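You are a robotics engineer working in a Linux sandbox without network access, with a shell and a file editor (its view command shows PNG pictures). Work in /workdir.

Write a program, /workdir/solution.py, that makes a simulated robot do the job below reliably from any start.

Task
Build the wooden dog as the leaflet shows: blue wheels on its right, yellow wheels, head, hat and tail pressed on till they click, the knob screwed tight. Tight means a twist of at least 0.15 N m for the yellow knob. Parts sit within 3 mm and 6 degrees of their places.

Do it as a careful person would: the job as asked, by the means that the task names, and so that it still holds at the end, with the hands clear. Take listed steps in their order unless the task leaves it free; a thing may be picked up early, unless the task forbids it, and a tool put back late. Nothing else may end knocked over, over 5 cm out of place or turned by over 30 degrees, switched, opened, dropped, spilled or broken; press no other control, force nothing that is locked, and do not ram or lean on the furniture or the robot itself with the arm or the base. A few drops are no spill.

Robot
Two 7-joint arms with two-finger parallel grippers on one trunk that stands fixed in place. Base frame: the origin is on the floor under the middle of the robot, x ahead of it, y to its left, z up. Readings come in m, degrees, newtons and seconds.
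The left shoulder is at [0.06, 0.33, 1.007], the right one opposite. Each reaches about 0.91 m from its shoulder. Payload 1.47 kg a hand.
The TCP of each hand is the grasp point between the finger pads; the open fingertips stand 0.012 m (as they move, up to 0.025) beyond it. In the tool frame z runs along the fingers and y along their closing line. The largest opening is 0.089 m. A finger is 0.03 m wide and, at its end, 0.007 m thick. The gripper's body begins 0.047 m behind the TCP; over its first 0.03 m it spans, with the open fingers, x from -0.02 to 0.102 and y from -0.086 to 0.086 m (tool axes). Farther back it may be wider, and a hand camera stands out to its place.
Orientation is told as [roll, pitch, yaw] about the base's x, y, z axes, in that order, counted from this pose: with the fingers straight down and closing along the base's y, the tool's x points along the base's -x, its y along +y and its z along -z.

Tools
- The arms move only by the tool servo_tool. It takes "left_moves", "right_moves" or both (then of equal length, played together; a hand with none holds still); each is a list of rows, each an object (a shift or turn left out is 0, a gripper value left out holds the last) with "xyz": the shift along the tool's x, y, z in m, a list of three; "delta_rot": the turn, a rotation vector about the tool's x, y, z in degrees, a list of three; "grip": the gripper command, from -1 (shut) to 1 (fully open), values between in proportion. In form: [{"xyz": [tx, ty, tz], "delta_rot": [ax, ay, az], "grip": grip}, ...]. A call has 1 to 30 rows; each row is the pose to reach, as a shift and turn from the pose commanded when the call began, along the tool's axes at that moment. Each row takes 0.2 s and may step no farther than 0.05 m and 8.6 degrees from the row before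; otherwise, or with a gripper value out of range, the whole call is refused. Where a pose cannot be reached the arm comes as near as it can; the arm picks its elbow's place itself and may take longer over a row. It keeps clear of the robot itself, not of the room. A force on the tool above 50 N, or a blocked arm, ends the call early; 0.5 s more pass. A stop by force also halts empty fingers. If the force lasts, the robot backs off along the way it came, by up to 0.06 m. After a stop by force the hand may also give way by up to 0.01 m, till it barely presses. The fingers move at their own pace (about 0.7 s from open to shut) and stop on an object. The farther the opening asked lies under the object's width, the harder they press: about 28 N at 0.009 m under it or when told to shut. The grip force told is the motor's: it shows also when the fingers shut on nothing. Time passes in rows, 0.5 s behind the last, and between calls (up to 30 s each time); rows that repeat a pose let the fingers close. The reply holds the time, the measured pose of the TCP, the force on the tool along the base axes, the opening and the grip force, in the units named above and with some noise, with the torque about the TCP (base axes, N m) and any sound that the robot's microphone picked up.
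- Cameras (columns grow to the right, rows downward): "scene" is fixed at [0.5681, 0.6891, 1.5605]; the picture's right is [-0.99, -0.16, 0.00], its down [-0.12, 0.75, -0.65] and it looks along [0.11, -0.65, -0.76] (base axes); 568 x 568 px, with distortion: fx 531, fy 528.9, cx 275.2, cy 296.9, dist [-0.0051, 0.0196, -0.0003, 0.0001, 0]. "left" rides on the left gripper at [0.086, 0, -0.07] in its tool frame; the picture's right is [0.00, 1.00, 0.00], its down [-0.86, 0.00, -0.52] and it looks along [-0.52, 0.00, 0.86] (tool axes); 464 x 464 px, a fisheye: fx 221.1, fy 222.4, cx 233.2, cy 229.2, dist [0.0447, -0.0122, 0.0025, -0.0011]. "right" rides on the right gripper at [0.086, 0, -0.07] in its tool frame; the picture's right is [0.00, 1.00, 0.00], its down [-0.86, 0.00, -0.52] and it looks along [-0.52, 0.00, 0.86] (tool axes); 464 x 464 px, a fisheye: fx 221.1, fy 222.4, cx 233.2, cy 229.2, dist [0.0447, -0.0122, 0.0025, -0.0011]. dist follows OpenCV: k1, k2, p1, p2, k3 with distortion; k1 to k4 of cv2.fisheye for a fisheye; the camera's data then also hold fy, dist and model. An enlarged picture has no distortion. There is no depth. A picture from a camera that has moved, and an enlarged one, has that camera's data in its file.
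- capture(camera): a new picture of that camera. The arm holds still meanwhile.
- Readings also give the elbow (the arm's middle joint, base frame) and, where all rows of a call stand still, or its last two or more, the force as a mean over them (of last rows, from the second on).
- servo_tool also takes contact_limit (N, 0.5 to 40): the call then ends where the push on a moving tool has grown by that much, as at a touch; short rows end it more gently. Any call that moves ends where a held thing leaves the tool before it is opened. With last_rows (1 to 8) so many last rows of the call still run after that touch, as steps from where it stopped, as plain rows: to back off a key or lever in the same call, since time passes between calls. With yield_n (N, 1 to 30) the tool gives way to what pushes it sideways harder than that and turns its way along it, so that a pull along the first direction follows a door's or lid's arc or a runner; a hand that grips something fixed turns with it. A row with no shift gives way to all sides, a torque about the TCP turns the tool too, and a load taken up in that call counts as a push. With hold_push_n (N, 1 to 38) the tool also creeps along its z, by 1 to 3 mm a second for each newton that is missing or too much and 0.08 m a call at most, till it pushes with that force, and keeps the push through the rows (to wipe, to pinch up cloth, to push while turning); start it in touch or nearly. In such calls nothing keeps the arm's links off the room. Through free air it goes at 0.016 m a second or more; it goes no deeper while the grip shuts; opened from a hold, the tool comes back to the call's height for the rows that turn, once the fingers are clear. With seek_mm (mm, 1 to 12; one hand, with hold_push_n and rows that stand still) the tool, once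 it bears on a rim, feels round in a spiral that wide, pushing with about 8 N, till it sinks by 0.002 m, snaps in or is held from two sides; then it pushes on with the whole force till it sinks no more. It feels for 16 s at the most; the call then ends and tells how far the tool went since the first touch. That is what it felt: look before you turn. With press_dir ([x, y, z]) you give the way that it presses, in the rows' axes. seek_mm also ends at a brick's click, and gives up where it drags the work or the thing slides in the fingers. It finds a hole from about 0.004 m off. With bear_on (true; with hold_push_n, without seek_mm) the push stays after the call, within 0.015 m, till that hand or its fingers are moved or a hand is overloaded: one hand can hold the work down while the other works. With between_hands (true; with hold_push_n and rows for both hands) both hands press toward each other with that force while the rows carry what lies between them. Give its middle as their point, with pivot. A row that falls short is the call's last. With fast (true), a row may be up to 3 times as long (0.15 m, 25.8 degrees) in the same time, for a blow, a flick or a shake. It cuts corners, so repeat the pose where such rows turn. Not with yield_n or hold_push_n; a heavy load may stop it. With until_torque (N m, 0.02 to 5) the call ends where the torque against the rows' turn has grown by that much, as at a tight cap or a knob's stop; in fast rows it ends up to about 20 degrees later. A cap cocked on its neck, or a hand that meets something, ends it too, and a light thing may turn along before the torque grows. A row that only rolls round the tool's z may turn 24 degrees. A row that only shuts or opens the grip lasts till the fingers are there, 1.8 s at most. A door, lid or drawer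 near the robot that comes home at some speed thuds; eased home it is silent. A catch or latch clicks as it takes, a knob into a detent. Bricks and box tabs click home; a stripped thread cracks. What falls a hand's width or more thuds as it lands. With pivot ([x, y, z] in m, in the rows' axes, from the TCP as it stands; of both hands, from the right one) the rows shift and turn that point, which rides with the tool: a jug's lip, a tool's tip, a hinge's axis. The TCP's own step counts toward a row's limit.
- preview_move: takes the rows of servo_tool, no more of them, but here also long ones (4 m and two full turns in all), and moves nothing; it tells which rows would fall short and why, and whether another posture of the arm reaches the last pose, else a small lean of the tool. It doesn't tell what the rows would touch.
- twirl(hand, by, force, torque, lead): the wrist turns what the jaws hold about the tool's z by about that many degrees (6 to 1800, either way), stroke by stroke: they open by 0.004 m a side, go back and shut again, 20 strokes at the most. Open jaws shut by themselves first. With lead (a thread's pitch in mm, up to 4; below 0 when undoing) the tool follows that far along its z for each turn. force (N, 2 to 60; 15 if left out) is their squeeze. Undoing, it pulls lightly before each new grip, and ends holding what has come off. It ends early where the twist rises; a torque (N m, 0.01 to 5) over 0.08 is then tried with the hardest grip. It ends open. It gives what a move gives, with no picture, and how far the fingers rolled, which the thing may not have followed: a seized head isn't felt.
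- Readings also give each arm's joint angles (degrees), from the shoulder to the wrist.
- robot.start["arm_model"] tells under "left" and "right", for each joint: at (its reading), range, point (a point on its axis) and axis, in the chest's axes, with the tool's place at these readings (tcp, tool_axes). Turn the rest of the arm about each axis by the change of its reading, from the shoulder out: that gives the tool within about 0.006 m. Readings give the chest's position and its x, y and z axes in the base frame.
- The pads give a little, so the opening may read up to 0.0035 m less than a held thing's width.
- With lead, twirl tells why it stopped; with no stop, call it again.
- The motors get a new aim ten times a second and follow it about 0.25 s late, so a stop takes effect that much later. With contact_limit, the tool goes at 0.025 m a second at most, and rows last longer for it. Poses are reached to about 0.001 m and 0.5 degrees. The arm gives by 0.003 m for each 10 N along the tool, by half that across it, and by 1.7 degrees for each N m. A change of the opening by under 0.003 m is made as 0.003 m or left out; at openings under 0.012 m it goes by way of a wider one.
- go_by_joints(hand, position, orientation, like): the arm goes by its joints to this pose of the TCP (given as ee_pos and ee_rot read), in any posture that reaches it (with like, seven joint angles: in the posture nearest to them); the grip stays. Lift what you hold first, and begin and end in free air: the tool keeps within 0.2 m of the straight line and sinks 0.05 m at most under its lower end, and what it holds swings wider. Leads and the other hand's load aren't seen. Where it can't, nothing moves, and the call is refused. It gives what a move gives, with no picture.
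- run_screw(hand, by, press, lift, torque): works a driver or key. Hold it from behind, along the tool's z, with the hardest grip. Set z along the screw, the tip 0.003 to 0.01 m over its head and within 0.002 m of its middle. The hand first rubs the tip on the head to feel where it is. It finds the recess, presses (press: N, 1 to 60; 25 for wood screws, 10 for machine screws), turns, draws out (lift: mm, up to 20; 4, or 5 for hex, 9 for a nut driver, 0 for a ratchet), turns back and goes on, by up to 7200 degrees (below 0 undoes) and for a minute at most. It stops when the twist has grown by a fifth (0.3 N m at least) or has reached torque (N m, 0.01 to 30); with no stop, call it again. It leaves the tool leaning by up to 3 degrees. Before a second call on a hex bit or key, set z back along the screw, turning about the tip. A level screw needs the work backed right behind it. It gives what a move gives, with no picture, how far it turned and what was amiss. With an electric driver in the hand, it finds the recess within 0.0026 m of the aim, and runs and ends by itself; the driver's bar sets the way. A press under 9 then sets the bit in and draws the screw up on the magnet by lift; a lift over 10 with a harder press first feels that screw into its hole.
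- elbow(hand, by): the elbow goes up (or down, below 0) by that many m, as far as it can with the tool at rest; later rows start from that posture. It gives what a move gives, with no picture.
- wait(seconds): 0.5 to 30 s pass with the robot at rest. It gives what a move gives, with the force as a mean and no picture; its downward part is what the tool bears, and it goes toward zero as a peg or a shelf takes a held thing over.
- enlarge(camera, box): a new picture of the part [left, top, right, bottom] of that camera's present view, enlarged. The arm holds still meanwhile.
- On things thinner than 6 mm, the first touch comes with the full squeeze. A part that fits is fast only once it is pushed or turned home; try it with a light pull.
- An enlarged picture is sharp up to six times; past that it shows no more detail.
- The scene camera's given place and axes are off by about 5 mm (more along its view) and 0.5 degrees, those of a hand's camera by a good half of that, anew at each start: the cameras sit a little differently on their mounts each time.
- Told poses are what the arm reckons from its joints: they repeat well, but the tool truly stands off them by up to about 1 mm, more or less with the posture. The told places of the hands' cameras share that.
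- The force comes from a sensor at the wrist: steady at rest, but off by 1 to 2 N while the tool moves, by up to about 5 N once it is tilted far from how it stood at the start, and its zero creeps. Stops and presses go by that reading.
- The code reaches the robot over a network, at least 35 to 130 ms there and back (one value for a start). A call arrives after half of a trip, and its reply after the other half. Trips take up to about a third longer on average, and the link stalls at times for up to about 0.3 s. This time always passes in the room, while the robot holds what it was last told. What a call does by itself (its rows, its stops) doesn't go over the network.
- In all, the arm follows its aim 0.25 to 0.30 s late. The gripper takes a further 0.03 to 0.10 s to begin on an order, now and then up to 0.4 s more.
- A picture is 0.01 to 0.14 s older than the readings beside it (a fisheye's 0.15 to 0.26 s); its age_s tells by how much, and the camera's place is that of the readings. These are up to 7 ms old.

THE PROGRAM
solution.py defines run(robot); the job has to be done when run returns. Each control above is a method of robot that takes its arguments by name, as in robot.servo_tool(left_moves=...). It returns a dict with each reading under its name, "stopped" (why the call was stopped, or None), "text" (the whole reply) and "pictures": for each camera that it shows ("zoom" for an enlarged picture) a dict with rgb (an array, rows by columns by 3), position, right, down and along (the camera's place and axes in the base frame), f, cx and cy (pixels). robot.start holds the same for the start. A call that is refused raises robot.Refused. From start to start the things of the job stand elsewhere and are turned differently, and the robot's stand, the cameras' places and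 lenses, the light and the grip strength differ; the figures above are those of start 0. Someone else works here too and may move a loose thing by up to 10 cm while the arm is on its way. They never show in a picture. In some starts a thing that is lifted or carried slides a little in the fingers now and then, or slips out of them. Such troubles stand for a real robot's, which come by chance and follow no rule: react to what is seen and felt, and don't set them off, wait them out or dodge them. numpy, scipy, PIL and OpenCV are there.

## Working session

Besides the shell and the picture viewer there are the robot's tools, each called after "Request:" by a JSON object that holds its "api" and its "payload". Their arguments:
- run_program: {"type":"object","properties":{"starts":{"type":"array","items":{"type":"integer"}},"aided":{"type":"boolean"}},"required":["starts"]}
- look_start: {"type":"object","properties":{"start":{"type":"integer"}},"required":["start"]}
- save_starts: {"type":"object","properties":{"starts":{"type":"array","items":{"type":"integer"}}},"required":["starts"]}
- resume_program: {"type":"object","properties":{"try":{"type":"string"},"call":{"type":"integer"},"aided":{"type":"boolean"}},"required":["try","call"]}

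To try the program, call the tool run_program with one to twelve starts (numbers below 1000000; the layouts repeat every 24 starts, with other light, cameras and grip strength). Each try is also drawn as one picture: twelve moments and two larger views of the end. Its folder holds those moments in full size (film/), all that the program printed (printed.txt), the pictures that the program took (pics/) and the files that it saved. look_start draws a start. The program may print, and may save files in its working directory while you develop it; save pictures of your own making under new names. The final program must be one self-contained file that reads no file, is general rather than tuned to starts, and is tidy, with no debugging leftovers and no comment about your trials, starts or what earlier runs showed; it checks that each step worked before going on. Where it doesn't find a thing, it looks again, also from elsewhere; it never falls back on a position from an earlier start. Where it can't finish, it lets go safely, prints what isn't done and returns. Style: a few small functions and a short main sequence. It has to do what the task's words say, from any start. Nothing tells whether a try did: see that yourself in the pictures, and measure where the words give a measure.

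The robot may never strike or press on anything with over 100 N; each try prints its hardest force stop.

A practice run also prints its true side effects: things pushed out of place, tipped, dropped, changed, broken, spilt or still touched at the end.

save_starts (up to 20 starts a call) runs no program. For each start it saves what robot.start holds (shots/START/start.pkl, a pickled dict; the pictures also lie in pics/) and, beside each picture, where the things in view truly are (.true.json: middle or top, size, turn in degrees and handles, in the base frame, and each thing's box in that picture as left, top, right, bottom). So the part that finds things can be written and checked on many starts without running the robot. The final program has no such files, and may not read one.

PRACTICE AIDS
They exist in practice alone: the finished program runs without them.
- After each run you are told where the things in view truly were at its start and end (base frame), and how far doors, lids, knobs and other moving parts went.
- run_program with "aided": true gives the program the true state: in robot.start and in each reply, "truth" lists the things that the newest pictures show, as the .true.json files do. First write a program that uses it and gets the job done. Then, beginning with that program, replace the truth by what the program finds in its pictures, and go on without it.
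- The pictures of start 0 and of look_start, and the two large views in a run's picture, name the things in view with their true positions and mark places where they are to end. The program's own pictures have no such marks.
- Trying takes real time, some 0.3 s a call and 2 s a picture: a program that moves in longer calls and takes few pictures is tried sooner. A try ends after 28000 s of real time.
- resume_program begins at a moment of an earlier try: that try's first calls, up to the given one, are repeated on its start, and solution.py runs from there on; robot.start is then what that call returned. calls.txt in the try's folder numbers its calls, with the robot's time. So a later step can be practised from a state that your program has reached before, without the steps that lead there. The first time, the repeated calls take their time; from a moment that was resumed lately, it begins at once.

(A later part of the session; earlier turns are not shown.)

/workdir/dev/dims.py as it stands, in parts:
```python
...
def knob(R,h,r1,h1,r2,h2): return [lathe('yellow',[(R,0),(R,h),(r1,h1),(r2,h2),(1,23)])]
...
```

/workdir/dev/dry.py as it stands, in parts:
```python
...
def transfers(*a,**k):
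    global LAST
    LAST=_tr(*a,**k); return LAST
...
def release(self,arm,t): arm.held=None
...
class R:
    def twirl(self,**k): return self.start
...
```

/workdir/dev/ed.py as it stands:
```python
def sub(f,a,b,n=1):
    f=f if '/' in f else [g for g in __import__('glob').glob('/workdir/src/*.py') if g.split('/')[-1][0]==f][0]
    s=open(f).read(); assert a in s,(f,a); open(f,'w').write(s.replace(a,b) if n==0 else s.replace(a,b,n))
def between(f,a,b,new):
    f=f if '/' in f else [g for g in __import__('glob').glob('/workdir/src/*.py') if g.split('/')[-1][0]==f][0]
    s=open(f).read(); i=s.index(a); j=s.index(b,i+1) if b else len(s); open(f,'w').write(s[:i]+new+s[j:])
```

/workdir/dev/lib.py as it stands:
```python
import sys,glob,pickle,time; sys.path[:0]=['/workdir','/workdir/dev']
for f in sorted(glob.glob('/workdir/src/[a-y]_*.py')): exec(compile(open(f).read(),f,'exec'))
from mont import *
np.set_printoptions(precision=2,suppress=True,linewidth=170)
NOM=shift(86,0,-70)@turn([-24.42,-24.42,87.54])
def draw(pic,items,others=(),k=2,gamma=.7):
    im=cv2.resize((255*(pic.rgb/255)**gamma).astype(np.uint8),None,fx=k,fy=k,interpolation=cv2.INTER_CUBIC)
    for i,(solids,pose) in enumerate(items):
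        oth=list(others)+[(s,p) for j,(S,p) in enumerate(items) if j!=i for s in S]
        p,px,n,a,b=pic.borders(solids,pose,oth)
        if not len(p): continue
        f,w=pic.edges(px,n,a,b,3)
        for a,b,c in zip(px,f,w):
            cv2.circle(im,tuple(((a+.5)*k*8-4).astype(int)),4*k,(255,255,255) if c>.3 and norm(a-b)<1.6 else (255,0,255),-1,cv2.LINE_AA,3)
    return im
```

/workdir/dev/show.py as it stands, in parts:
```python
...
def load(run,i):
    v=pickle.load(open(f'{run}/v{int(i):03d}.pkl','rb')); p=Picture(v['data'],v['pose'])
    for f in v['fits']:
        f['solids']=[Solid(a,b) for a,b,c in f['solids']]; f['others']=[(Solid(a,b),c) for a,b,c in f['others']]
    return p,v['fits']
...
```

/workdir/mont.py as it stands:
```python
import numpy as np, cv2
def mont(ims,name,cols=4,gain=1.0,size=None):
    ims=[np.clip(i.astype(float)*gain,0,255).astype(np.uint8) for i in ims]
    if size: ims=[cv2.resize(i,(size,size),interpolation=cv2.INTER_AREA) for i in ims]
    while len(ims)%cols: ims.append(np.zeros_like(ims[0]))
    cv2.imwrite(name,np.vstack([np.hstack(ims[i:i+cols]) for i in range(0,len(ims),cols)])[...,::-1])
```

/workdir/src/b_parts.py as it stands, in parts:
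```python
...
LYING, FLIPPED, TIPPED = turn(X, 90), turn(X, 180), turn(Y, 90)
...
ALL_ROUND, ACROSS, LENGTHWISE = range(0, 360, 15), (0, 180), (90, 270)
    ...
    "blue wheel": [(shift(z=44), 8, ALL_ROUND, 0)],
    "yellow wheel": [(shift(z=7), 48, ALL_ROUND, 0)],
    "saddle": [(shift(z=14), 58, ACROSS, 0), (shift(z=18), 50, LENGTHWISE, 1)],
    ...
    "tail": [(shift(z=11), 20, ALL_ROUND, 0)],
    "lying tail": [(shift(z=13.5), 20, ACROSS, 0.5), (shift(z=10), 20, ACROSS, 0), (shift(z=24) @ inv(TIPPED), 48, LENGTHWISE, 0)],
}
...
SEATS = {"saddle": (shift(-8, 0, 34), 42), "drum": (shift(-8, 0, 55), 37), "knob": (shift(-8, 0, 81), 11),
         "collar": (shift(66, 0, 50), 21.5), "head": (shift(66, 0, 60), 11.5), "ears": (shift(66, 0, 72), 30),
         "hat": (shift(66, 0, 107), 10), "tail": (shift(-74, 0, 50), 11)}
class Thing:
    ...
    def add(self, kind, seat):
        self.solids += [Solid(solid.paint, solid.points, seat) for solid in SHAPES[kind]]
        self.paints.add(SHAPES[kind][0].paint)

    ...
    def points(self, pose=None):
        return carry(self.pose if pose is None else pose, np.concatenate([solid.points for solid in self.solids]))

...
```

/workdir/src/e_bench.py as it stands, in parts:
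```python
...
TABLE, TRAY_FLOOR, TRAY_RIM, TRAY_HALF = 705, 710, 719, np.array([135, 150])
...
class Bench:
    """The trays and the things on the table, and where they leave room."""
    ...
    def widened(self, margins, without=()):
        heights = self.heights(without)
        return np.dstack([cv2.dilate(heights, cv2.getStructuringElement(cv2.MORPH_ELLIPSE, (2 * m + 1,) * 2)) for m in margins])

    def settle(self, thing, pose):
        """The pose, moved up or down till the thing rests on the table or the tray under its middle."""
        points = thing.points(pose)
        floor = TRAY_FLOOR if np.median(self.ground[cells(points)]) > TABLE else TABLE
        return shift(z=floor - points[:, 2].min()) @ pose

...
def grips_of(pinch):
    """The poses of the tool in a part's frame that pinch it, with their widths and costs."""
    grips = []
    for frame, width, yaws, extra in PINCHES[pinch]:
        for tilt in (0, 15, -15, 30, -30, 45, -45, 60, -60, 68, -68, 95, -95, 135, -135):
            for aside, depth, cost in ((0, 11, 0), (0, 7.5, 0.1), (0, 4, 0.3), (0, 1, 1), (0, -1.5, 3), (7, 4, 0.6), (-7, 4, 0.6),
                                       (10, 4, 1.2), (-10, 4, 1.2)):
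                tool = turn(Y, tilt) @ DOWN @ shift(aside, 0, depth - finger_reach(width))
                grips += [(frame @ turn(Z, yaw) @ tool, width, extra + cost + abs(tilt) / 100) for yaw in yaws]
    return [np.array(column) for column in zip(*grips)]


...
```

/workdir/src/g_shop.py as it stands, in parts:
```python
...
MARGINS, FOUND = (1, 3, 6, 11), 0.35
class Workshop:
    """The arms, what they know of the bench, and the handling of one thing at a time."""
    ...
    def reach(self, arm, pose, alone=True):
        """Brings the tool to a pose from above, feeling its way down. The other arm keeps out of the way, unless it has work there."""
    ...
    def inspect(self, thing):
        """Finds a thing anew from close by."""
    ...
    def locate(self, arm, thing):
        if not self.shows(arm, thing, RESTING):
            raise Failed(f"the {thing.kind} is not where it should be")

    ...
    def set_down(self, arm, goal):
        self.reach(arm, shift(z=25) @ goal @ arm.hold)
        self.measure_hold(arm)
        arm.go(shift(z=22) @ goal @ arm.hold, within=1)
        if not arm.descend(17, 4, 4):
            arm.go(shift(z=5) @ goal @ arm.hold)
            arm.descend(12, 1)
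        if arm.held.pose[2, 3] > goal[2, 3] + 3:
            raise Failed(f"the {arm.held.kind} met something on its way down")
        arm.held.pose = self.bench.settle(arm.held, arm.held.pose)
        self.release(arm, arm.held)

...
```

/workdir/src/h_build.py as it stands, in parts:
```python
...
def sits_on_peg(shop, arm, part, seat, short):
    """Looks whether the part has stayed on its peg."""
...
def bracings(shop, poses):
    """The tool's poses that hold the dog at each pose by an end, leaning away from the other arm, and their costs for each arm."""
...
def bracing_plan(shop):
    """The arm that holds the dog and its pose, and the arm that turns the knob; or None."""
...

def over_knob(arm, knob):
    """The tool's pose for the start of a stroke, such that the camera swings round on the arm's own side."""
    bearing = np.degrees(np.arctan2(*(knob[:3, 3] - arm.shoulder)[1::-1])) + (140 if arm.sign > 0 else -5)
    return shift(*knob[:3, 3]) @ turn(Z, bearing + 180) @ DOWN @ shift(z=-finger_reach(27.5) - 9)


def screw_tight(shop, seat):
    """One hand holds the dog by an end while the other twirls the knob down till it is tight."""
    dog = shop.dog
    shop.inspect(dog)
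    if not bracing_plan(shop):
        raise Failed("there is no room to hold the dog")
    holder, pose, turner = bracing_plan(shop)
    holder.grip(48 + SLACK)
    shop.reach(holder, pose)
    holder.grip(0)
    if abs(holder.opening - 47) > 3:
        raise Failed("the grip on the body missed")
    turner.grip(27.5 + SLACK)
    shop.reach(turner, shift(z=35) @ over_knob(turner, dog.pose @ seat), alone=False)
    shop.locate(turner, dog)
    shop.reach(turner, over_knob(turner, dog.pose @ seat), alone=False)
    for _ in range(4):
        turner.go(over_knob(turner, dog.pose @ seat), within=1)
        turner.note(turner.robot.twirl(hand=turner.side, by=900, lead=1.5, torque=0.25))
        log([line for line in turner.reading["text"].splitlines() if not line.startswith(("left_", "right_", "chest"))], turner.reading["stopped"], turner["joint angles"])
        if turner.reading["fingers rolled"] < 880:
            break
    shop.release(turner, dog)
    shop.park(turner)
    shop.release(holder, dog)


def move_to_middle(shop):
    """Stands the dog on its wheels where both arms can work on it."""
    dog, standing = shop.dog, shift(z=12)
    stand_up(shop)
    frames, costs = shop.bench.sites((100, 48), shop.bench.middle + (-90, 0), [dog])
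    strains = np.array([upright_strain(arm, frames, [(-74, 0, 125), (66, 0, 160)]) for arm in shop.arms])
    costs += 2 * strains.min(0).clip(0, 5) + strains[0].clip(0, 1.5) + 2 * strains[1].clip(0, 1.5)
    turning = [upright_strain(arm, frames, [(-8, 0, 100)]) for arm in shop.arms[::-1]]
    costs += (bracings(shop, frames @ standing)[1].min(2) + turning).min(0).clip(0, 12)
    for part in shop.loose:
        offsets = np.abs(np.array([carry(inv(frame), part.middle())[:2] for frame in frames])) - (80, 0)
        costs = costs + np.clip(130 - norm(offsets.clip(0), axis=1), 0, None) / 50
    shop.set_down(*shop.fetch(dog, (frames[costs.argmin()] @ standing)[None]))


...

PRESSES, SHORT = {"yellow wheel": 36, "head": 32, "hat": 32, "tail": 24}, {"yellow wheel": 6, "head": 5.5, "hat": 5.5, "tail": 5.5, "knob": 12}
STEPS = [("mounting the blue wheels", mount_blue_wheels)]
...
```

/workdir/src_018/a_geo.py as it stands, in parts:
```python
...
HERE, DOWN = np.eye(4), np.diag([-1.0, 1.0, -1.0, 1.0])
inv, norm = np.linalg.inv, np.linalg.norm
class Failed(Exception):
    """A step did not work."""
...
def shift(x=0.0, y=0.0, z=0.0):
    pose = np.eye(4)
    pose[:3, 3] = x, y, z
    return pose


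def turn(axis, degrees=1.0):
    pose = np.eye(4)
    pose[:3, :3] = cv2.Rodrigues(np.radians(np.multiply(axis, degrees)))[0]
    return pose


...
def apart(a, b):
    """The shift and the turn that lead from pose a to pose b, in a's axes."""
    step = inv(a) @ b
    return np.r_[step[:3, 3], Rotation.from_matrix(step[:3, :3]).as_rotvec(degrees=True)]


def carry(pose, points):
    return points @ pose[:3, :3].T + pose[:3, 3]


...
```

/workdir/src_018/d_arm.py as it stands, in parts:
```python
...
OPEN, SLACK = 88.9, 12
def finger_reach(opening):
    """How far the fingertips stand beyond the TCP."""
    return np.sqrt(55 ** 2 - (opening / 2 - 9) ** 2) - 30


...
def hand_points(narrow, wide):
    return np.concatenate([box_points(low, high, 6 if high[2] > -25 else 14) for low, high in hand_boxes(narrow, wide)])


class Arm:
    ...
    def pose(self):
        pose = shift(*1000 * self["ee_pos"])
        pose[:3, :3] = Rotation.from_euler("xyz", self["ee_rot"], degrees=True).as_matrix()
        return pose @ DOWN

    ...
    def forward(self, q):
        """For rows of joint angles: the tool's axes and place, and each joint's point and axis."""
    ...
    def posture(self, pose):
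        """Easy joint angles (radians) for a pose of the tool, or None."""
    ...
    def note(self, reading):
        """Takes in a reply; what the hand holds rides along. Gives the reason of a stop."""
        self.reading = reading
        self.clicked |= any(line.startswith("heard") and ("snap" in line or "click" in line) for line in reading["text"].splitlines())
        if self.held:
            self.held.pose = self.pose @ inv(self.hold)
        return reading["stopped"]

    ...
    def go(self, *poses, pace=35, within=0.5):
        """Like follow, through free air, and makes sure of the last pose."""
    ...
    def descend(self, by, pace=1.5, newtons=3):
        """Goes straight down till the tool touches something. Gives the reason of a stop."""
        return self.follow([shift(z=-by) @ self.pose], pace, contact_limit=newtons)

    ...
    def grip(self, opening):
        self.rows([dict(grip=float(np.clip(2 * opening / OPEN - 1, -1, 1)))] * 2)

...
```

```bash
cd /workdir; cat > /tmp/e2.py <<'EOF'
exec(open('/workdir/dev/ed.py').read())
sub('b','(shift(z=13.5), 20, ACROSS, 0.5)','(shift(z=14.5), 20, ACROSS, 0.3)')
sub('g','shift(z=7)','shift(z=8.5)')
sub('g','arm.descend(12, 1)','arm.descend(15, 1)')
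EOF
python /tmp/e2.py; (N=4 python dev/dry.py 0 2 4 5 7 > /tmp/a.txt 2>&1 &  N=4 python dev/dry.py 8 9 10 11 12 > /tmp/b.txt 2>&1; wait); cat /tmp/a.txt /tmp/b.txt
python - <<'EOF'
exec(open('/workdir/dev/lib.py').read())
S=pickle.load(open('/workdir/runs/017_start2/s08.pkl','rb'))
class R: start=pickle.load(open('/workdir/shots/2/start.pkl','rb'))
shop=Workshop(R); shop.bench=Bench([np.array(t) for t in S['trays']]); shop.dog=Thing('body',np.array(S['dog'][1]))
shop.loose=[Thing(k,np.array(p)) for k,p,_ in S['loose'] if k!='knob']; shop.bench.things=[shop.dog]+shop.loose
print(apart(HERE,shop.dog.pose), bracings(shop,shop.dog.pose[None])[1]); p=bracing_plan(shop); print(p and (p[0].side,p[1],np.degrees(p[0].posture(p[1])),np.degrees(p[2].posture(over_knob(p[2],shop.dog.pose@SEATS['knob'][0])))))
EOF
```

```text
0 hat:R1.0 _tai:L2.9 _tai:L3.0/66,30 tail:L1.7 53s
2 hat:R0.9 _tai:L0.7 _tai:L3.1/66,30 tail:L0.6 43s
4 ears:R2.5/30,30 hat:R1.6 _tai:L5.4/28,68 tail:L1.2 27s
5 hat:R1.2 _tai:L3.7 _tai:L3.1/28,68 tail:L1.2 38s
7 ears:R4.1/60,60 hat:R3.2/60,60 _tai:L6.3/28,68 tail:L1.1 45s
8 ears:R1.4 hat:R0.9 _tai:L3.4/28,68 tail:L1.2 33s
9 hat:R2.2/45,45 _tai:L4.8 _tai:L3.1/66,30 tail:L1.2 40s
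10 hat:R1.0 _tai:L4.3 _tai:L3.8/28,68 tail:L1.1 46s
11 ears:R1.9/30,30 hat:R1.3 _tai:L4.0/28,68 tail:L0.8 30s
12 hat:R1.0 _tai:L1.4 _tai:L3.1/28,68 tail:R0.9 38s
[ 604.54  103.75  716.42    0.37    0.2  -120.02] [[[ inf  inf  inf  inf  inf  inf 1.73 2.4 ]]

 [[1.18 1.83 1.22 2.2   inf  inf  inf  inf]]]
('right', array([[  0.18,   0.87,   0.46, 555.83],
       [  0.32,  -0.5 ,   0.8 ,  19.45],
       [  0.93,   0.  ,  -0.37, 764.73],
       [  0.  ,   0.  ,   0.  ,   1.  ]]), array([  49.51,   39.34,  -23.79,  122.65,  141.65,   59.41, -153.79]), array([ 21.84,  31.51,  -0.  ,  96.75,   0.  ,  51.74, 139.99]))
```

```bash
cd /workdir; python - <<'EOF'
exec(open('/workdir/dev/lib.py').read())
t=Thing('tail'); G,W,C=grips_of('lying tail'); ly=turn(Y,96); ly=shift(z=-t.points(ly)[:,2].min())@ly
pts=hand_points(20,32)
for g,w,c in zip(G,W,C):
    a=carry(ly@g,pts)[:,2].min(); b=carry(g,pts)[:,2].min()
    if w==20 and a>0.5 and b>-8 and g[1,1]>0:
        tip=g[:3,3]+finger_reach(20)*g[:3,2]; s=-tip[0]/g[0,0]
        print(round(np.degrees(np.arccos(-(ly@g)[2,2]))),round(np.degrees(np.arccos(-g[2,2]))),'cost %.1f lying clear %.1f upright clear %.1f a0 %.1f s %.1f'%(c,a,b,tip[2]+s*g[2,0],s))
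EOF
```

```text
66 30 cost 1.2 lying clear 0.9 upright clear -0.2 a0 9.9 s -4.7
66 30 cost 1.8 lying clear 3.6 upright clear -1.7 a0 9.9 s -7.7
66 30 cost 0.9 lying clear 1.4 upright clear -4.7 a0 5.4 s -4.7
66 30 cost 1.5 lying clear 4.1 upright clear -6.2 a0 5.4 s -7.7
```

```bash
cd /workdir; python - <<'EOF'
exec(open('/workdir/dev/lib.py').read())
t=Thing('tail'); G,W,C=grips_of('lying tail'); ly=turn(Y,96); ly=shift(z=-t.points(ly)[:,2].min())@ly
pts=hand_points(20,32); print(carry(ly,np.array([[0,0,10.],[0,0,14.5]])))
for g,w,c in zip(G,W,C):
    a=carry(ly@g,pts)[:,2].min(); b=carry(g,pts)[:,2].min()
    if w==20 and a>-1 and b>-12:
        tip=g[:3,3]+finger_reach(20)*g[:3,2]; s=-tip[0]/g[0,0]
        print(round(np.degrees(np.arccos(-(ly@g)[2,2]))),round(np.degrees(np.arccos(-g[2,2]))),g[1,1]>0,'cost %.1f lying clear %.1f upright clear %.1f a0 %.1f s %.1f'%(c,a,b,tip[2]+s*g[2,0],s))
EOF
```

```text
[[ 9.95  0.   10.76]
 [14.42  0.   10.29]]
66 30 True cost 1.2 lying clear 0.9 upright clear -0.2 a0 9.9 s -4.7
66 30 True cost 1.8 lying clear 3.6 upright clear -1.7 a0 9.9 s -7.7
51 45 True cost 3.8 lying clear -0.8 upright clear -2.1 a0 16.6 s -1.5
51 45 True cost 1.3 lying clear 1.2 upright clear -11.0 a0 8.8 s -3.0
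36 60 False cost 1.9 lying clear 0.4 upright clear 0.6 a0 12.5 s -1.7
36 60 False cost 3.9 lying clear 2.4 upright clear 1.8 a0 17.5 s 2.6
36 60 False cost 1.5 lying clear 2.1 upright clear -7.0 a0 6.5 s 0.1
36 60 False cost 2.1 lying clear 3.8 upright clear -9.6 a0 6.5 s 3.1
28 68 False cost 1.3 lying clear -0.5 upright clear -1.4 a0 3.8 s -9.9
28 68 False cost 2.0 lying clear 2.1 upright clear -0.2 a0 11.8 s -2.5
28 68 False cost 4.0 lying clear 4.3 upright clear 0.7 a0 18.5 s 3.7
28 68 False cost 1.6 lying clear 2.8 upright clear -7.9 a0 3.8 s -2.9
28 68 False cost 2.2 lying clear 4.2 upright clear -10.6 a0 3.8 s 0.1
66 30 True cost 0.9 lying clear 1.4 upright clear -4.7 a0 5.4 s -4.7
66 30 True cost 1.5 lying clear 4.1 upright clear -6.2 a0 5.4 s -7.7
51 45 True cost 3.5 lying clear -0.3 upright clear -6.6 a0 12.1 s -1.5
36 60 False cost 1.6 lying clear 0.8 upright clear -3.9 a0 8.0 s -1.7
36 60 False cost 3.6 lying clear 2.9 upright clear -2.7 a0 13.0 s 2.6
36 60 False cost 1.2 lying clear 2.5 upright clear -11.5 a0 2.0 s 0.1
28 68 False cost 1.0 lying clear -0.1 upright clear -5.9 a0 -0.7 s -9.9
28 68 False cost 1.7 lying clear 2.6 upright clear -4.7 a0 7.3 s -2.5
28 68 False cost 3.7 lying clear 4.8 upright clear -3.8 a0 14.0 s 3.7
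```

```bash
cd /workdir; cat > /tmp/e2.py <<'EOF'
exec(open('/workdir/dev/ed.py').read())
sub('b','(shift(z=14.5), 20, ACROSS, 0.3), (shift(z=10), 20, ACROSS, 0)','(shift(z=11), 20, ACROSS, 0)')
sub('g','shift(z=8.5)','shift(z=7)')
sub('g','arm.descend(15, 1)','arm.descend(13, 1)')
between('e','            for aside, depth, cost in','                tool = turn','''            for aside, depth, cost in ((0, 11, 0), (0, 7.5, 0.1), (0, 4, 0.3), (0, 1, 1), (7, 4, 0.6), (-7, 4, 0.6), (10, 4, 1.2), (-10, 4, 1.2)):
''')
EOF
python /tmp/e2.py; (N=40 python dev/dry.py 0 2 3 4 5 7 > /tmp/a.txt 2>&1 &  N=40 python dev/dry.py 8 9 10 11 12 14 > /tmp/b.txt 2>&1; wait); cat /tmp/a.txt /tmp/b.txt | grep -o -E "^[0-9]+ |!!!.*|_tai.*|[a-z]+:[LR]([5-9]|[1-9][0-9])\.[^ ]*" | tr '\n' ' '; python dev/mk.py trace resume=017_start2:8:10
```

```text
0  _tai:L2.9 _tai:L3.0/66,30 tail:L1.7 45s 2  _tai:L0.8 _tai:L3.3/66,30 tail:L0.6 45s 3  4  _tai:L5.5/28,68 tail:L1.2 33s 5  !!!putting the tail on: there is no way to take the tail 34s 7  _tai:L1.4 _tai:L3.2/28,68 tail:L1.1 48s 8  _tai:L3.4/28,68 tail:L1.2 40s 9  ears:R6.1/68,68 _tai:L6.1 _tai:L3.1/28,68 tail:L1.2 45s 10  !!!putting the tail on: there is no way to take the tail 42s 11  _tai:L4.0/28,68 tail:L0.8 28s 12  _tai:L1.4 _tai:L3.1/28,68 tail:R0.9 46s 14  _tai:L2.3 _tai:L3.1/28,68 tail:L1.1 30s call 338 putting the knob on
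```

```bash
cd /workdir; python - <<'EOF'
exec(open('/workdir/dev/lib.py').read())
for s in (0,2,4,5,7,8,9,10,11,12,14):
    T,L=pickle.load(open(f'/workdir/dev/lay{s}.pkl','rb'))
    p=[p for k,p in L if k=='tail'][0]; tr=min(T,key=lambda t:norm(t[:2,3]-p[:2,3])); q=inv(tr)@p
    pts=carry(q,np.array([[0,0,0],[0,0,15.],[0,0,40.6]]))
    print(s,'base',pts[0,:2],'ball',pts[2,:2],'gap to inner wall',(TRAY_HALF-6-np.abs(Thing('tail').points(q)[:,:2]).max(0)))
EOF
```

```text
0 base [ 25.38 132.82] ball [ 65.72 134.56] gap to inner wall [55.69  0.53]
2 base [24.74 40.84] ball [55.3  67.23] gap to inner wall [66.19 69.19]
4 base [-106.89  190.85] ball [-68.82 177.39] gap to inner wall [ 18.64 -56.28]
5 base [ 28.21 136.3 ] ball [ 60.9 112.6] gap to inner wall [60.55 -0.4 ]
7 base [ 48.65 110.93] ball [ 10.06 122.82] gap to inner wall [77.24 13.59]
8 base [ 73.5  204.39] ball [ 36.01 189.4 ] gap to inner wall [ 51.67 -69.68]
9 base [25.53 57.52] ball [65.65 62.12] gap to inner wall [55.76 74.33]
10 base [  2.67 120.53] ball [ 41.08 132.99] gap to inner wall [80.41  3.42]
11 base [  5.03 113.39] ball [35.17 86.52] gap to inner wall [86.31 23.14]
12 base [  9.52 113.33] ball [ 49.89 114.05] gap to inner wall [71.53 20.4 ]
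14 base [ 27.24 137.5 ] ball [ 59.05 112.63] gap to inner wall [62.43 -1.38]
```

Request:
{"api": "resume_program", "payload": {"try": "017_start2", "call": 338}}

```text
start 2: the program ran to its end; ended at 948 s after 109 calls; force stops 0; side effects: none; picture: runs/019_start2/film.png
truly, at the start (base frame, m): wooden dog body middle [0.663, 0.139, 0.751], turned 1.0 degrees; blue wheel with axle middle [0.707, 0.296, 0.747], turned 101.0 degrees; blue wheel with axle middle [0.631, 0.508, 0.747], turned -102.0 degrees; gold dog collar middle [0.505, 0.198, 0.71], turned -154.0 degrees; pair of dog ears middle [0.638, -0.076, 0.727], turned 89.0 degrees; green saddle middle [0.568, -0.231, 0.72], turned 85.0 degrees; little drum middle [0.553, -0.313, 0.723], turned -22.0 degrees; yellow wheel middle [0.575, 0.302, 0.717], turned -90.0 degrees; yellow wheel middle [0.545, 0.373, 0.717], turned -163.0 degrees; wooden dog head middle [0.696, -0.004, 0.728], turned 173.0 degrees; yellow knob middle [0.72, -0.286, 0.721], turned -56.0 degrees; wooden dog tail middle [0.676, 0.447, 0.719], turned 41.0 degrees; little blue hat middle [0.693, -0.164, 0.723], turned 93.0 degrees; tray of dog parts middle [0.64, -0.19, 0.712], turned -90.0 degrees
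truly, at the end (base frame, m): wooden dog body middle [0.605, 0.104, 0.762], turned 60.0 degrees; blue wheel with axle middle [0.634, 0.157, 0.729], turned 60.0 degrees; blue wheel with axle middle [0.574, 0.053, 0.729], turned -120.0 degrees; gold dog collar middle [0.505, 0.198, 0.71], turned -154.0 degrees; pair of dog ears middle [0.638, -0.076, 0.727], turned 89.0 degrees; green saddle middle [0.61, 0.111, 0.761], turned 60.0 degrees; little drum middle [0.609, 0.111, 0.784], turned -68.0 degrees; yellow wheel middle [0.604, 0.036, 0.729], turned -120.0 degrees; yellow wheel middle [0.665, 0.14, 0.729], turned -120.0 degrees; wooden dog head middle [0.696, -0.004, 0.728], turned 173.0 degrees; yellow knob middle [0.609, 0.111, 0.809], turned -27.0 degrees; wooden dog tail middle [0.675, 0.449, 0.719], turned 112.0 degrees; little blue hat middle [0.693, -0.164, 0.723], turned 93.0 degrees; tray of dog parts middle [0.64, -0.19, 0.712], turned -90.0 degrees; left birch drawer middle [0.631, 0.144, 0.591], slid to 0.0 (shut 0.0, open 0.304); tray of wheels middle [0.635, 0.393, 0.712], turned -90.0 degrees
truly, parts that move: left birch drawer slides from 0 (shut) to 304 (open) mm: 0 at the start, 0 to 0 on the way, 0 at the end; middle birch drawer slides from 0 (shut) to 304 (open) mm: 0 at the start, 0 to 0 on the way, 0 at the end
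Mishap: the left arm fell short
```

```bash
cd /workdir; cut -c1-420 runs/019_start2/log.txt
```

```text
STEP 8 putting the knob on call 338
     #341 t595 servo r {'contact_limit': 6} [ 696.1 -286.4  799.4] F [0.9, -1.2, 2.0] T [0.17, 0.26, 0.09] w51.7 g0  
    v0 search knob 0.80 [ 719.26 -286.13  710.18] up [-0. -0.  1.]
     #347 t604 servo r {'contact_limit': 6} [ 713.9 -286.3  741.2] F [0.5, -0.4, 1.4] T [0.05, 0.15, 0.03] w39.6 g0  
    v1 fit red 28 share 0.97 at [604.26 104.04 716.41] moved [-0.28  0.29 -0.01  0.15  0.13 -0.05]
    v2 fit yellow 1 share 0.83 at [609.68 110.63 821.17] moved [-0.42  0.09  0.12 -0.16  1.12  0.03]
     #356 t618 servo r {'contact_limit': 3} [603.9 106.5 841.9] F [0.2, -0.3, 1.0] T [0.01, 0.07, 0.02] w27.5 g28  
     #361 t624 servo r {'contact_limit': 5} [604.7 107.2 835.8] F [0.1, -0.1, 1.5] T [-0.02, 0.07, 0.01] w27.5 g28 10: TOUCH 
    v3 fit red 28 share 0.95 at [604.22 103.81 716.43] moved [-0.04 -0.23  0.01  0.13  0.16 -0.05]
    v4 fit yellow 1 share 0.89 at [608.33 110.68 804.98] moved [-0.08  0.86 -1.01 -0.    0.29  1.03]
    SEATED knob True [0.54 0.66 7.49 0.21 0.21 1.03]
STEP 9 screwing the knob tight call 367
    v5 search body 0.76 [604.5  103.35 716.66] up [0. 0. 1.]
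     #375 t653 servo r {'contact_limit': 6} [555.5  19.3 765.4] F [-1.6, -0.6, 3.0] T [-0.32, 0.16, -0.14] w59.7 g0  
    v6 fit red 29 share 0.69 at [605.25 103.53 716.37] moved [ 0.75  0.19 -0.29 -0.09 -0.17  0.08]
     #385 t671 servo l {'contact_limit': 6} [608.5 110.6 831.4] F [-0.5, -0.5, 0.5] T [0.05, -0.05, 0.0] w39.3 g0  
     #388 t725 twirl l {'by': 900, 'lead': 1.5, 'torque': 0.25} [608.7 111.7 828.8] F [-0.4, -0.2, 0.5] T [0.01, -0.05, -0.01] w41.7 g0  fingers rolled: 900.0 | strokes: 6
['clock: 725.0', 'fingers rolled: 900.0', 'strokes: 6'] None [  8.7  32.5  15.7  97.  -11.4  51.7 -32.5]
     #391 t784 twirl l {'by': 900, 'lead': 1.5, 'torque': 0.25} [608.6 111.4 829.1] F [-0.3, -0.5, 0.3] T [0.05, -0.04, -0.01] w41.7 g0  fingers rolled: 900.0 | strokes: 6
['clock: 784.0', 'fingers rolled: 900.0', 'strokes: 6'] None [  9.9  32.4  14.3  97.  -10.6  51.7 -33.2]
     #393 t792 servo l  [608.7 110.6 830. ] F [-0.1, -0.4, 0.7] T [0.04, 0.0, -0.01] w41.7 g0  left hand out of reach, approached as far as the arm can: row 6 (row 6: joint 7 at its end (1 is at the shoulder); short by 0.001 m and 6.0 degrees)
     #394 t793 servo l  [609.5 112.6 829.9] F [-0.2, -0.4, 0.6] T [0.05, -0.02, 0.0] w41.7 g0  left hand out of reach, approached as far as the arm can: row 1 (row 1: joint 7 at its end (1 is at the shoulder); short by 0.002 m and 6.0 degrees)
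     #395 t794 servo l  [609.4 112.6 830. ] F [-0.3, -0.3, 0.4] T [0.04, -0.05, 0.0] w41.7 g0  left hand out of reach, approached as far as the arm can: row 1 (row 1: joint 7 at its end (1 is at the shoulder); short by 0.003 m and 6.0 degrees)
     #396 t795 servo l  [609.5 112.6 830. ] F [-0.3, -0.5, 0.5] T [0.06, -0.04, 0.0] w41.7 g0  left hand out of reach, approached as far as the arm can: row 1 (row 1: joint 7 at its end (1 is at the shoulder); short by 0.002 m and 6.0 degrees)
MISHAP the left arm fell short
     #398 t798 servo l  [609.4 114.8 870.9] F [-0.4, -0.4, 0.4] T [0.04, -0.05, 0.0] w53.6 g0  left hand out of reach, approached as far as the arm can: row 4 (row 4: joint 7 at its end (1 is at the shoulder); short by 0.015 m and 1.0 degrees)
     #401 t803 servo l  [609.4 114.8 870.9] F [-0.5, -0.6, 0.5] T [0.07, -0.06, 0.0] w53.6 g0  left hand out of reach, approached as far as the arm can: row 2 (row 2: joint 7 at its end (1 is at the shoulder); short by 0.013 m and 5.0 degrees)
     #402 t804 servo l  [608.9 114.3 871.4] F [-0.1, -0.2, 0.3] T [0.02, 0.0, -0.01] w53.6 g0  left hand out of reach, approached as far as the arm can: row 1 (row 1: joint 7 at its end (1 is at the shoulder); short by 0.011 m and 4.0 degrees)
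     #403 t804 servo l  [608.5 116.3 889.9] F [-0.5, -0.6, 0.7] T [0.07, -0.06, -0.01] w53.6 g0  left hand out of reach, approached as far as the arm can: row 1 (row 1: joint 7 at its end (1 is at the shoulder); short by 0.007 m and 0.0 degrees)
    v7 search body 0.73 [604.3  104.21 716.49] up [-0.  0.  1.]
    v7 search head 0.84 [682.18 -32.86 727.87] up [ 0. -1. -0.]
    v7 search ears 0.77 [636.97 -76.31 709.92] up [-0. -0.  1.]
    v7 search collar 0.76 [503.88 197.98 704.95] up [-0. -0.  1.]
    v7 search hat 0.70 [ 693.69 -164.81  709.97] up [0. 0. 1.]
    v7 search tail 0.81 [655.24 433.92 721.75] up [-0.99 -0.   -0.1 ]
    v11 search body 0.78 [604.65 104.26 716.44] up [0. 0. 1.]
     #428 t888 servo r {'contact_limit': 6} [556.4  20.3 765.4] F [-1.5, -0.6, 3.1] T [-0.33, 0.15, -0.14] w59.7 g0  
    v12 fit red 29 share 0.75 at [605.63 103.74 716.47] moved [ 0.98 -0.51  0.03  0.19  0.1   0.3 ]
     #438 t906 servo l {'contact_limit': 6} [609.2 110.9 831.7] F [-0.4, -0.7, 0.4] T [0.08, -0.06, -0.01] w39.6 g0  
     #442 t938 twirl l {'by': 900, 'lead': 1.5, 'torque': 0.25} [609.2 110.8 829.6] F [-0.1, -0.8, 0.6] T [0.1, -0.01, -0.01] w41.7 g0 the twist at the wrist rose to the torque asked for fingers rolled: 374.0 | strokes: 4
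['clock: 937.8', 'fingers rolled: 374.0', 'strokes: 4', 'stopped: the twist at the wrist rose to the torque asked for'] the twist at the wrist rose to the torque asked for [  1.5  34.   24.4  96.8 -17.3  52.6  -9.2]
```

View /workdir/runs/019_start2/film.png

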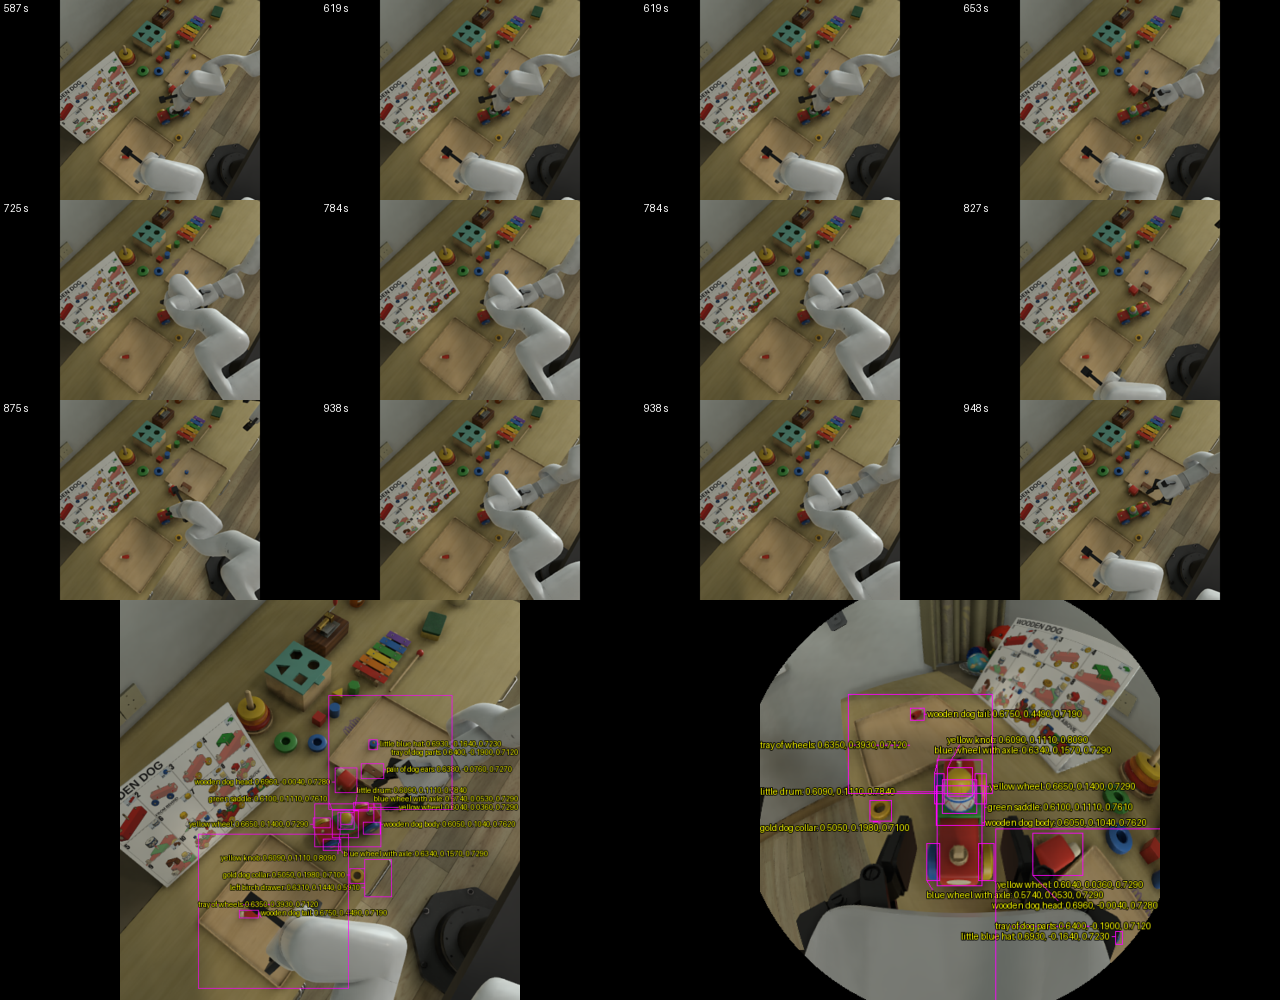

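```bash
cd /workdir; python - <<'EOF'
exec(open('/workdir/dev/lib.py').read())
class R: start=pickle.load(open('/workdir/shots/2/start.pkl','rb'))
L,Rr=Workshop(R).arms
def yaw(a,q):
    Rm,t,_,_=a.forward(np.radians([q])); return np.degrees(np.arctan2(Rm[0,1,0],Rm[0,0,0])).round(1), np.degrees(np.arctan2(*(t[0]-a.shoulder)[1::-1])).round(1)
for q in ([8.7,32.5,15.7,97.,-11.4,51.7,-32.5],[9.9,32.4,14.3,97.,-10.6,51.7,-33.2],[1.5,34.,24.4,96.8,-17.3,52.6,-9.2],[-3.4,35.2,30.8,96.3,-21.9,54.4,-144.7]): print(yaw(L,q))
for q in ([39.,56.5,-0.6,54.,0.9,68.6,93.],[46.9,58.5,-16.7,52.4,15.1,70.3,157.6]): print(yaw(Rr,q))
print(np.degrees(L.range))
EOF
sed -n 385,445p runs/019_start2/calls.txt | head -14; grep -n -B12 "#373" runs/017_start2/log.txt | cut -c1-200 | tail -8
```

```text
(np.float64(-61.6), np.float64(-21.7))
(np.float64(-61.8), np.float64(-21.7))
(np.float64(-41.9), np.float64(-21.8))
(np.float64(179.6), np.float64(-21.9))
(np.float64(-54.7), np.float64(38.8))
(np.float64(-124.7), np.float64(38.9))
[[-175.  175.]
 [-116.  118.]
 [-175.  175.]
 [  -3.  181.]
 [-175.  175.]
 [ -95.  178.]
 [-175.  175.]]
385 670.8 s servo_tool
386 671.9 s servo_tool
387 672.9 s servo_tool
388 725.0 s twirl
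389 729.9 s servo_tool
390 732.0 s servo_tool
391 784.0 s twirl
392 788.8 s servo_tool
393 791.5 s servo_tool
394 793.2 s servo_tool
395 794.0 s servo_tool
396 794.9 s servo_tool
397 796.2 s servo_tool
398 797.6 s servo_tool
156-     #356 t619 servo r {'contact_limit': 3} [599.5 102.4 839.7] F [0.3, -0.3, 1.6] T [-0.05, 0.13, 0.04] w27.5 g28  
157-     #361 t625 servo r {'contact_limit': 5} [599.6 102.8 835.7] F [0.1, -0.2, 2.6] T [-0.09, 0.11, 0.01] w27.5 g27 8: TOUCH 
158-    v47 fit red 24 share 0.94 at [604.2  103.82 715.93] moved [-0.25  0.23 -0.67  0.06  0.21  0.01]
159-    v48 fit yellow 1 share 0.80 at [608.26 110.79 806.18] moved [-0.05  0.65  9.21  0.16  0.13 -0.  ]
160-    SEATED knob [ 0.47  0.56  9.2   0.2  -0.02 -0.  ]
161-STEP 9 screwing the knob tight call 367
162-     #372 t644 servo l {'contact_limit': 6} [608.5 110.2 834. ] F [-0.2, -0.4, 0.4] T [0.05, -0.01, 0.0] w39.3 g0  
163:     #373 t674 twirl l {'by': 540, 'lead': 2, 'torque': 0.1} [607.7 110.6 832.1] F [-0.2, -0.6, 0.5] T [0.07, -0.01, 0.0] w41.7 g0  fingers rolled: 540.0 | strokes: 4
```

```bash
cd /workdir; cat > /tmp/e2.py <<'EOF'
exec(open('/workdir/dev/ed.py').read())
between('b','    "lying tail": [','}\n','''    "lying tail": [(shift(z=11), 20, ACROSS, 0)] + [(shift(z=z) @ inv(TIPPED), width, np.add.outer(LENGTHWISE, skews).ravel(), skews[0] / 15)
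                                                    for z, width, skews in ((24, 48.5, (0, 15, -15)), (22, 48, (30, -30)), (20, 43.5, (45, -45)))],
''')
between('h','def over_knob','def move_to_middle','''def over_knob(arm, knob):
    """The tool's pose for the start of a stroke, such that the camera swings round on the arm's own side."""
    bearing = np.degrees(np.arctan2(*(knob[:3, 3] - arm.shoulder)[1::-1])) + STROKE / 2 + 78 * arm.sign
    return shift(*knob[:3, 3]) @ turn(Z, bearing + 180) @ DOWN @ shift(z=-finger_reach(27.5) - 8)


def twirl_tight(arm, start):
    """Turns the knob stroke by stroke. Tells whether the twist has reached TIGHT."""
    for _ in range(3200 // STROKE):
        arm.go(start, within=1)
        stop = arm.note(arm.robot.twirl(hand=arm.side, by=STROKE, lead=1.5, torque=TIGHT))
        if stop:
            return "rose to the torque" in stop
    return False


def screw_tight(shop, seat):
    """One hand holds the dog by an end while the other screws the knob down."""
    dog = shop.dog
    shop.inspect(dog)
    if not bracing_plan(shop):
        move_to_middle(shop)
        raise Failed("there was no room to hold the dog")
    holder, pose, turner = bracing_plan(shop)
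    holder.grip(48 + SLACK)
    shop.reach(holder, pose)
    holder.grip(0)
    if abs(holder.opening - 47) > 3:
        raise Failed("the grip on the body missed")
    turner.grip(27.5 + SLACK)
    shop.reach(turner, shift(z=35) @ over_knob(turner, dog.pose @ seat), alone=False)
    shop.locate(turner, dog)
    shop.reach(turner, over_knob(turner, dog.pose @ seat), alone=False)
    tight = twirl_tight(turner, over_knob(turner, dog.pose @ seat))
    for arm in (turner, holder):
        shop.release(arm, dog)
    if not (tight and sits_on_peg(shop, turner, Thing("knob"), seat, 3.5)):
        raise Failed("the knob is not tight")


''')
sub('h','PRESSES, SHORT =','STROKE, TIGHT = 135, 0.25\nPRESSES, SHORT =')
EOF
python /tmp/e2.py; cat > dev/wall.py <<'EOF'
exec(open('/workdir/dev/lib.py').read())
class R: start=pickle.load(open('/workdir/shots/5/start.pkl','rb'))
shop=Workshop(R); T,L=pickle.load(open(f'/workdir/dev/lay5.pkl','rb')); shop.bench=Bench(T); tr=max(T,key=lambda t:t[1,3])
t=Thing('tail'); shop.bench.things=[t]; out=[]
for th in range(-90,91,10):
    q=turn(Z,th)@turn(Y,96); q=shift(30,144-t.points(q)[:,1].max())@q; t.pose=shop.bench.settle(t,tr@q)
    g,w,c=transfers(shop.arms,shop.bench.widened(MARGINS,[t]),'lying tail',[t.pose])
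    out.append((th,round(c.min(),1),w[c[:,0].min(0).argmin()]) if len(g) else (th,None))
print(np.array([o for o in out if o[1]]).T,[o for o in out if not o[1]])
EOF
python dev/wall.py;  N=5 python dev/dry.py 5 10
```

```text
[[-90.  -80.  -70.  -60.  -50.   10.   20.   30.   40.   50.   60.   70.   80.   90. ]
 [  1.4   1.5   1.7   1.9   2.5   4.9   5.4   5.2   2.4   2.2   1.8   1.6   1.6   1.6]
 [ 48.5  48.5  48.5  48.5  48.5  48.   48.   43.5  20.   20.   20.   20.   20.   20. ]] [(-40, None), (-30, None), (-20, None), (-10, None), (0, None)]
5 head:R2.0/60,30 head:R0.8 ears:L3.0 hat:R1.2 !!!putting the tail on: there is no way to take the tail 44s
10 ears:R1.7 hat:R1.0 _tai:L3.8 _tai:L3.8/28,68 tail:L1.1 54s
```

```bash
cd /workdir; cat > /tmp/e2.py <<'EOF'
exec(open('/workdir/dev/ed.py').read())
between('b','    "lying tail": [','}\n','''    "lying tail": [(shift(z=11), 20, ACROSS, 0), (shift(z=24) @ turn(Y, -90), 48, LENGTHWISE, 0),
                   (shift(z=24) @ turn(Y, -96), 48.5, (75, 90, 105, 255, 270, 285), 0.5),
                   (shift(z=22) @ turn(Y, -96), 48, (60, 120, 240, 300), 2), (shift(z=20) @ turn(Y, -96), 43.5, (45, 135, 225, 315), 3)],
''')
EOF
python /tmp/e2.py; python dev/wall.py;  N=5 python dev/dry.py 5; python dev/mk.py trace
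```

```text
[[-90.  -80.  -70.  -60.  -50.  -40.  -30.  -20.  -10.    0.   10.   20.   30.   40.   50.   60.   70.   80.   90. ]
 [  1.4   1.5   1.7   1.9   2.5   3.6   2.3   2.3   3.1   3.4   4.6   3.6   3.7   2.4   2.2   1.8   1.6   1.6   1.6]
 [ 48.   48.   48.   48.   48.   48.   48.5  48.5  48.5  48.5  48.5  48.5  48.   20.   20.   20.   20.   20.   20. ]] []
5 ears:L3.0 hat:R1.2 _tai:L3.1 _tai:L3.1/28,68 tail:L1.2 49s
```

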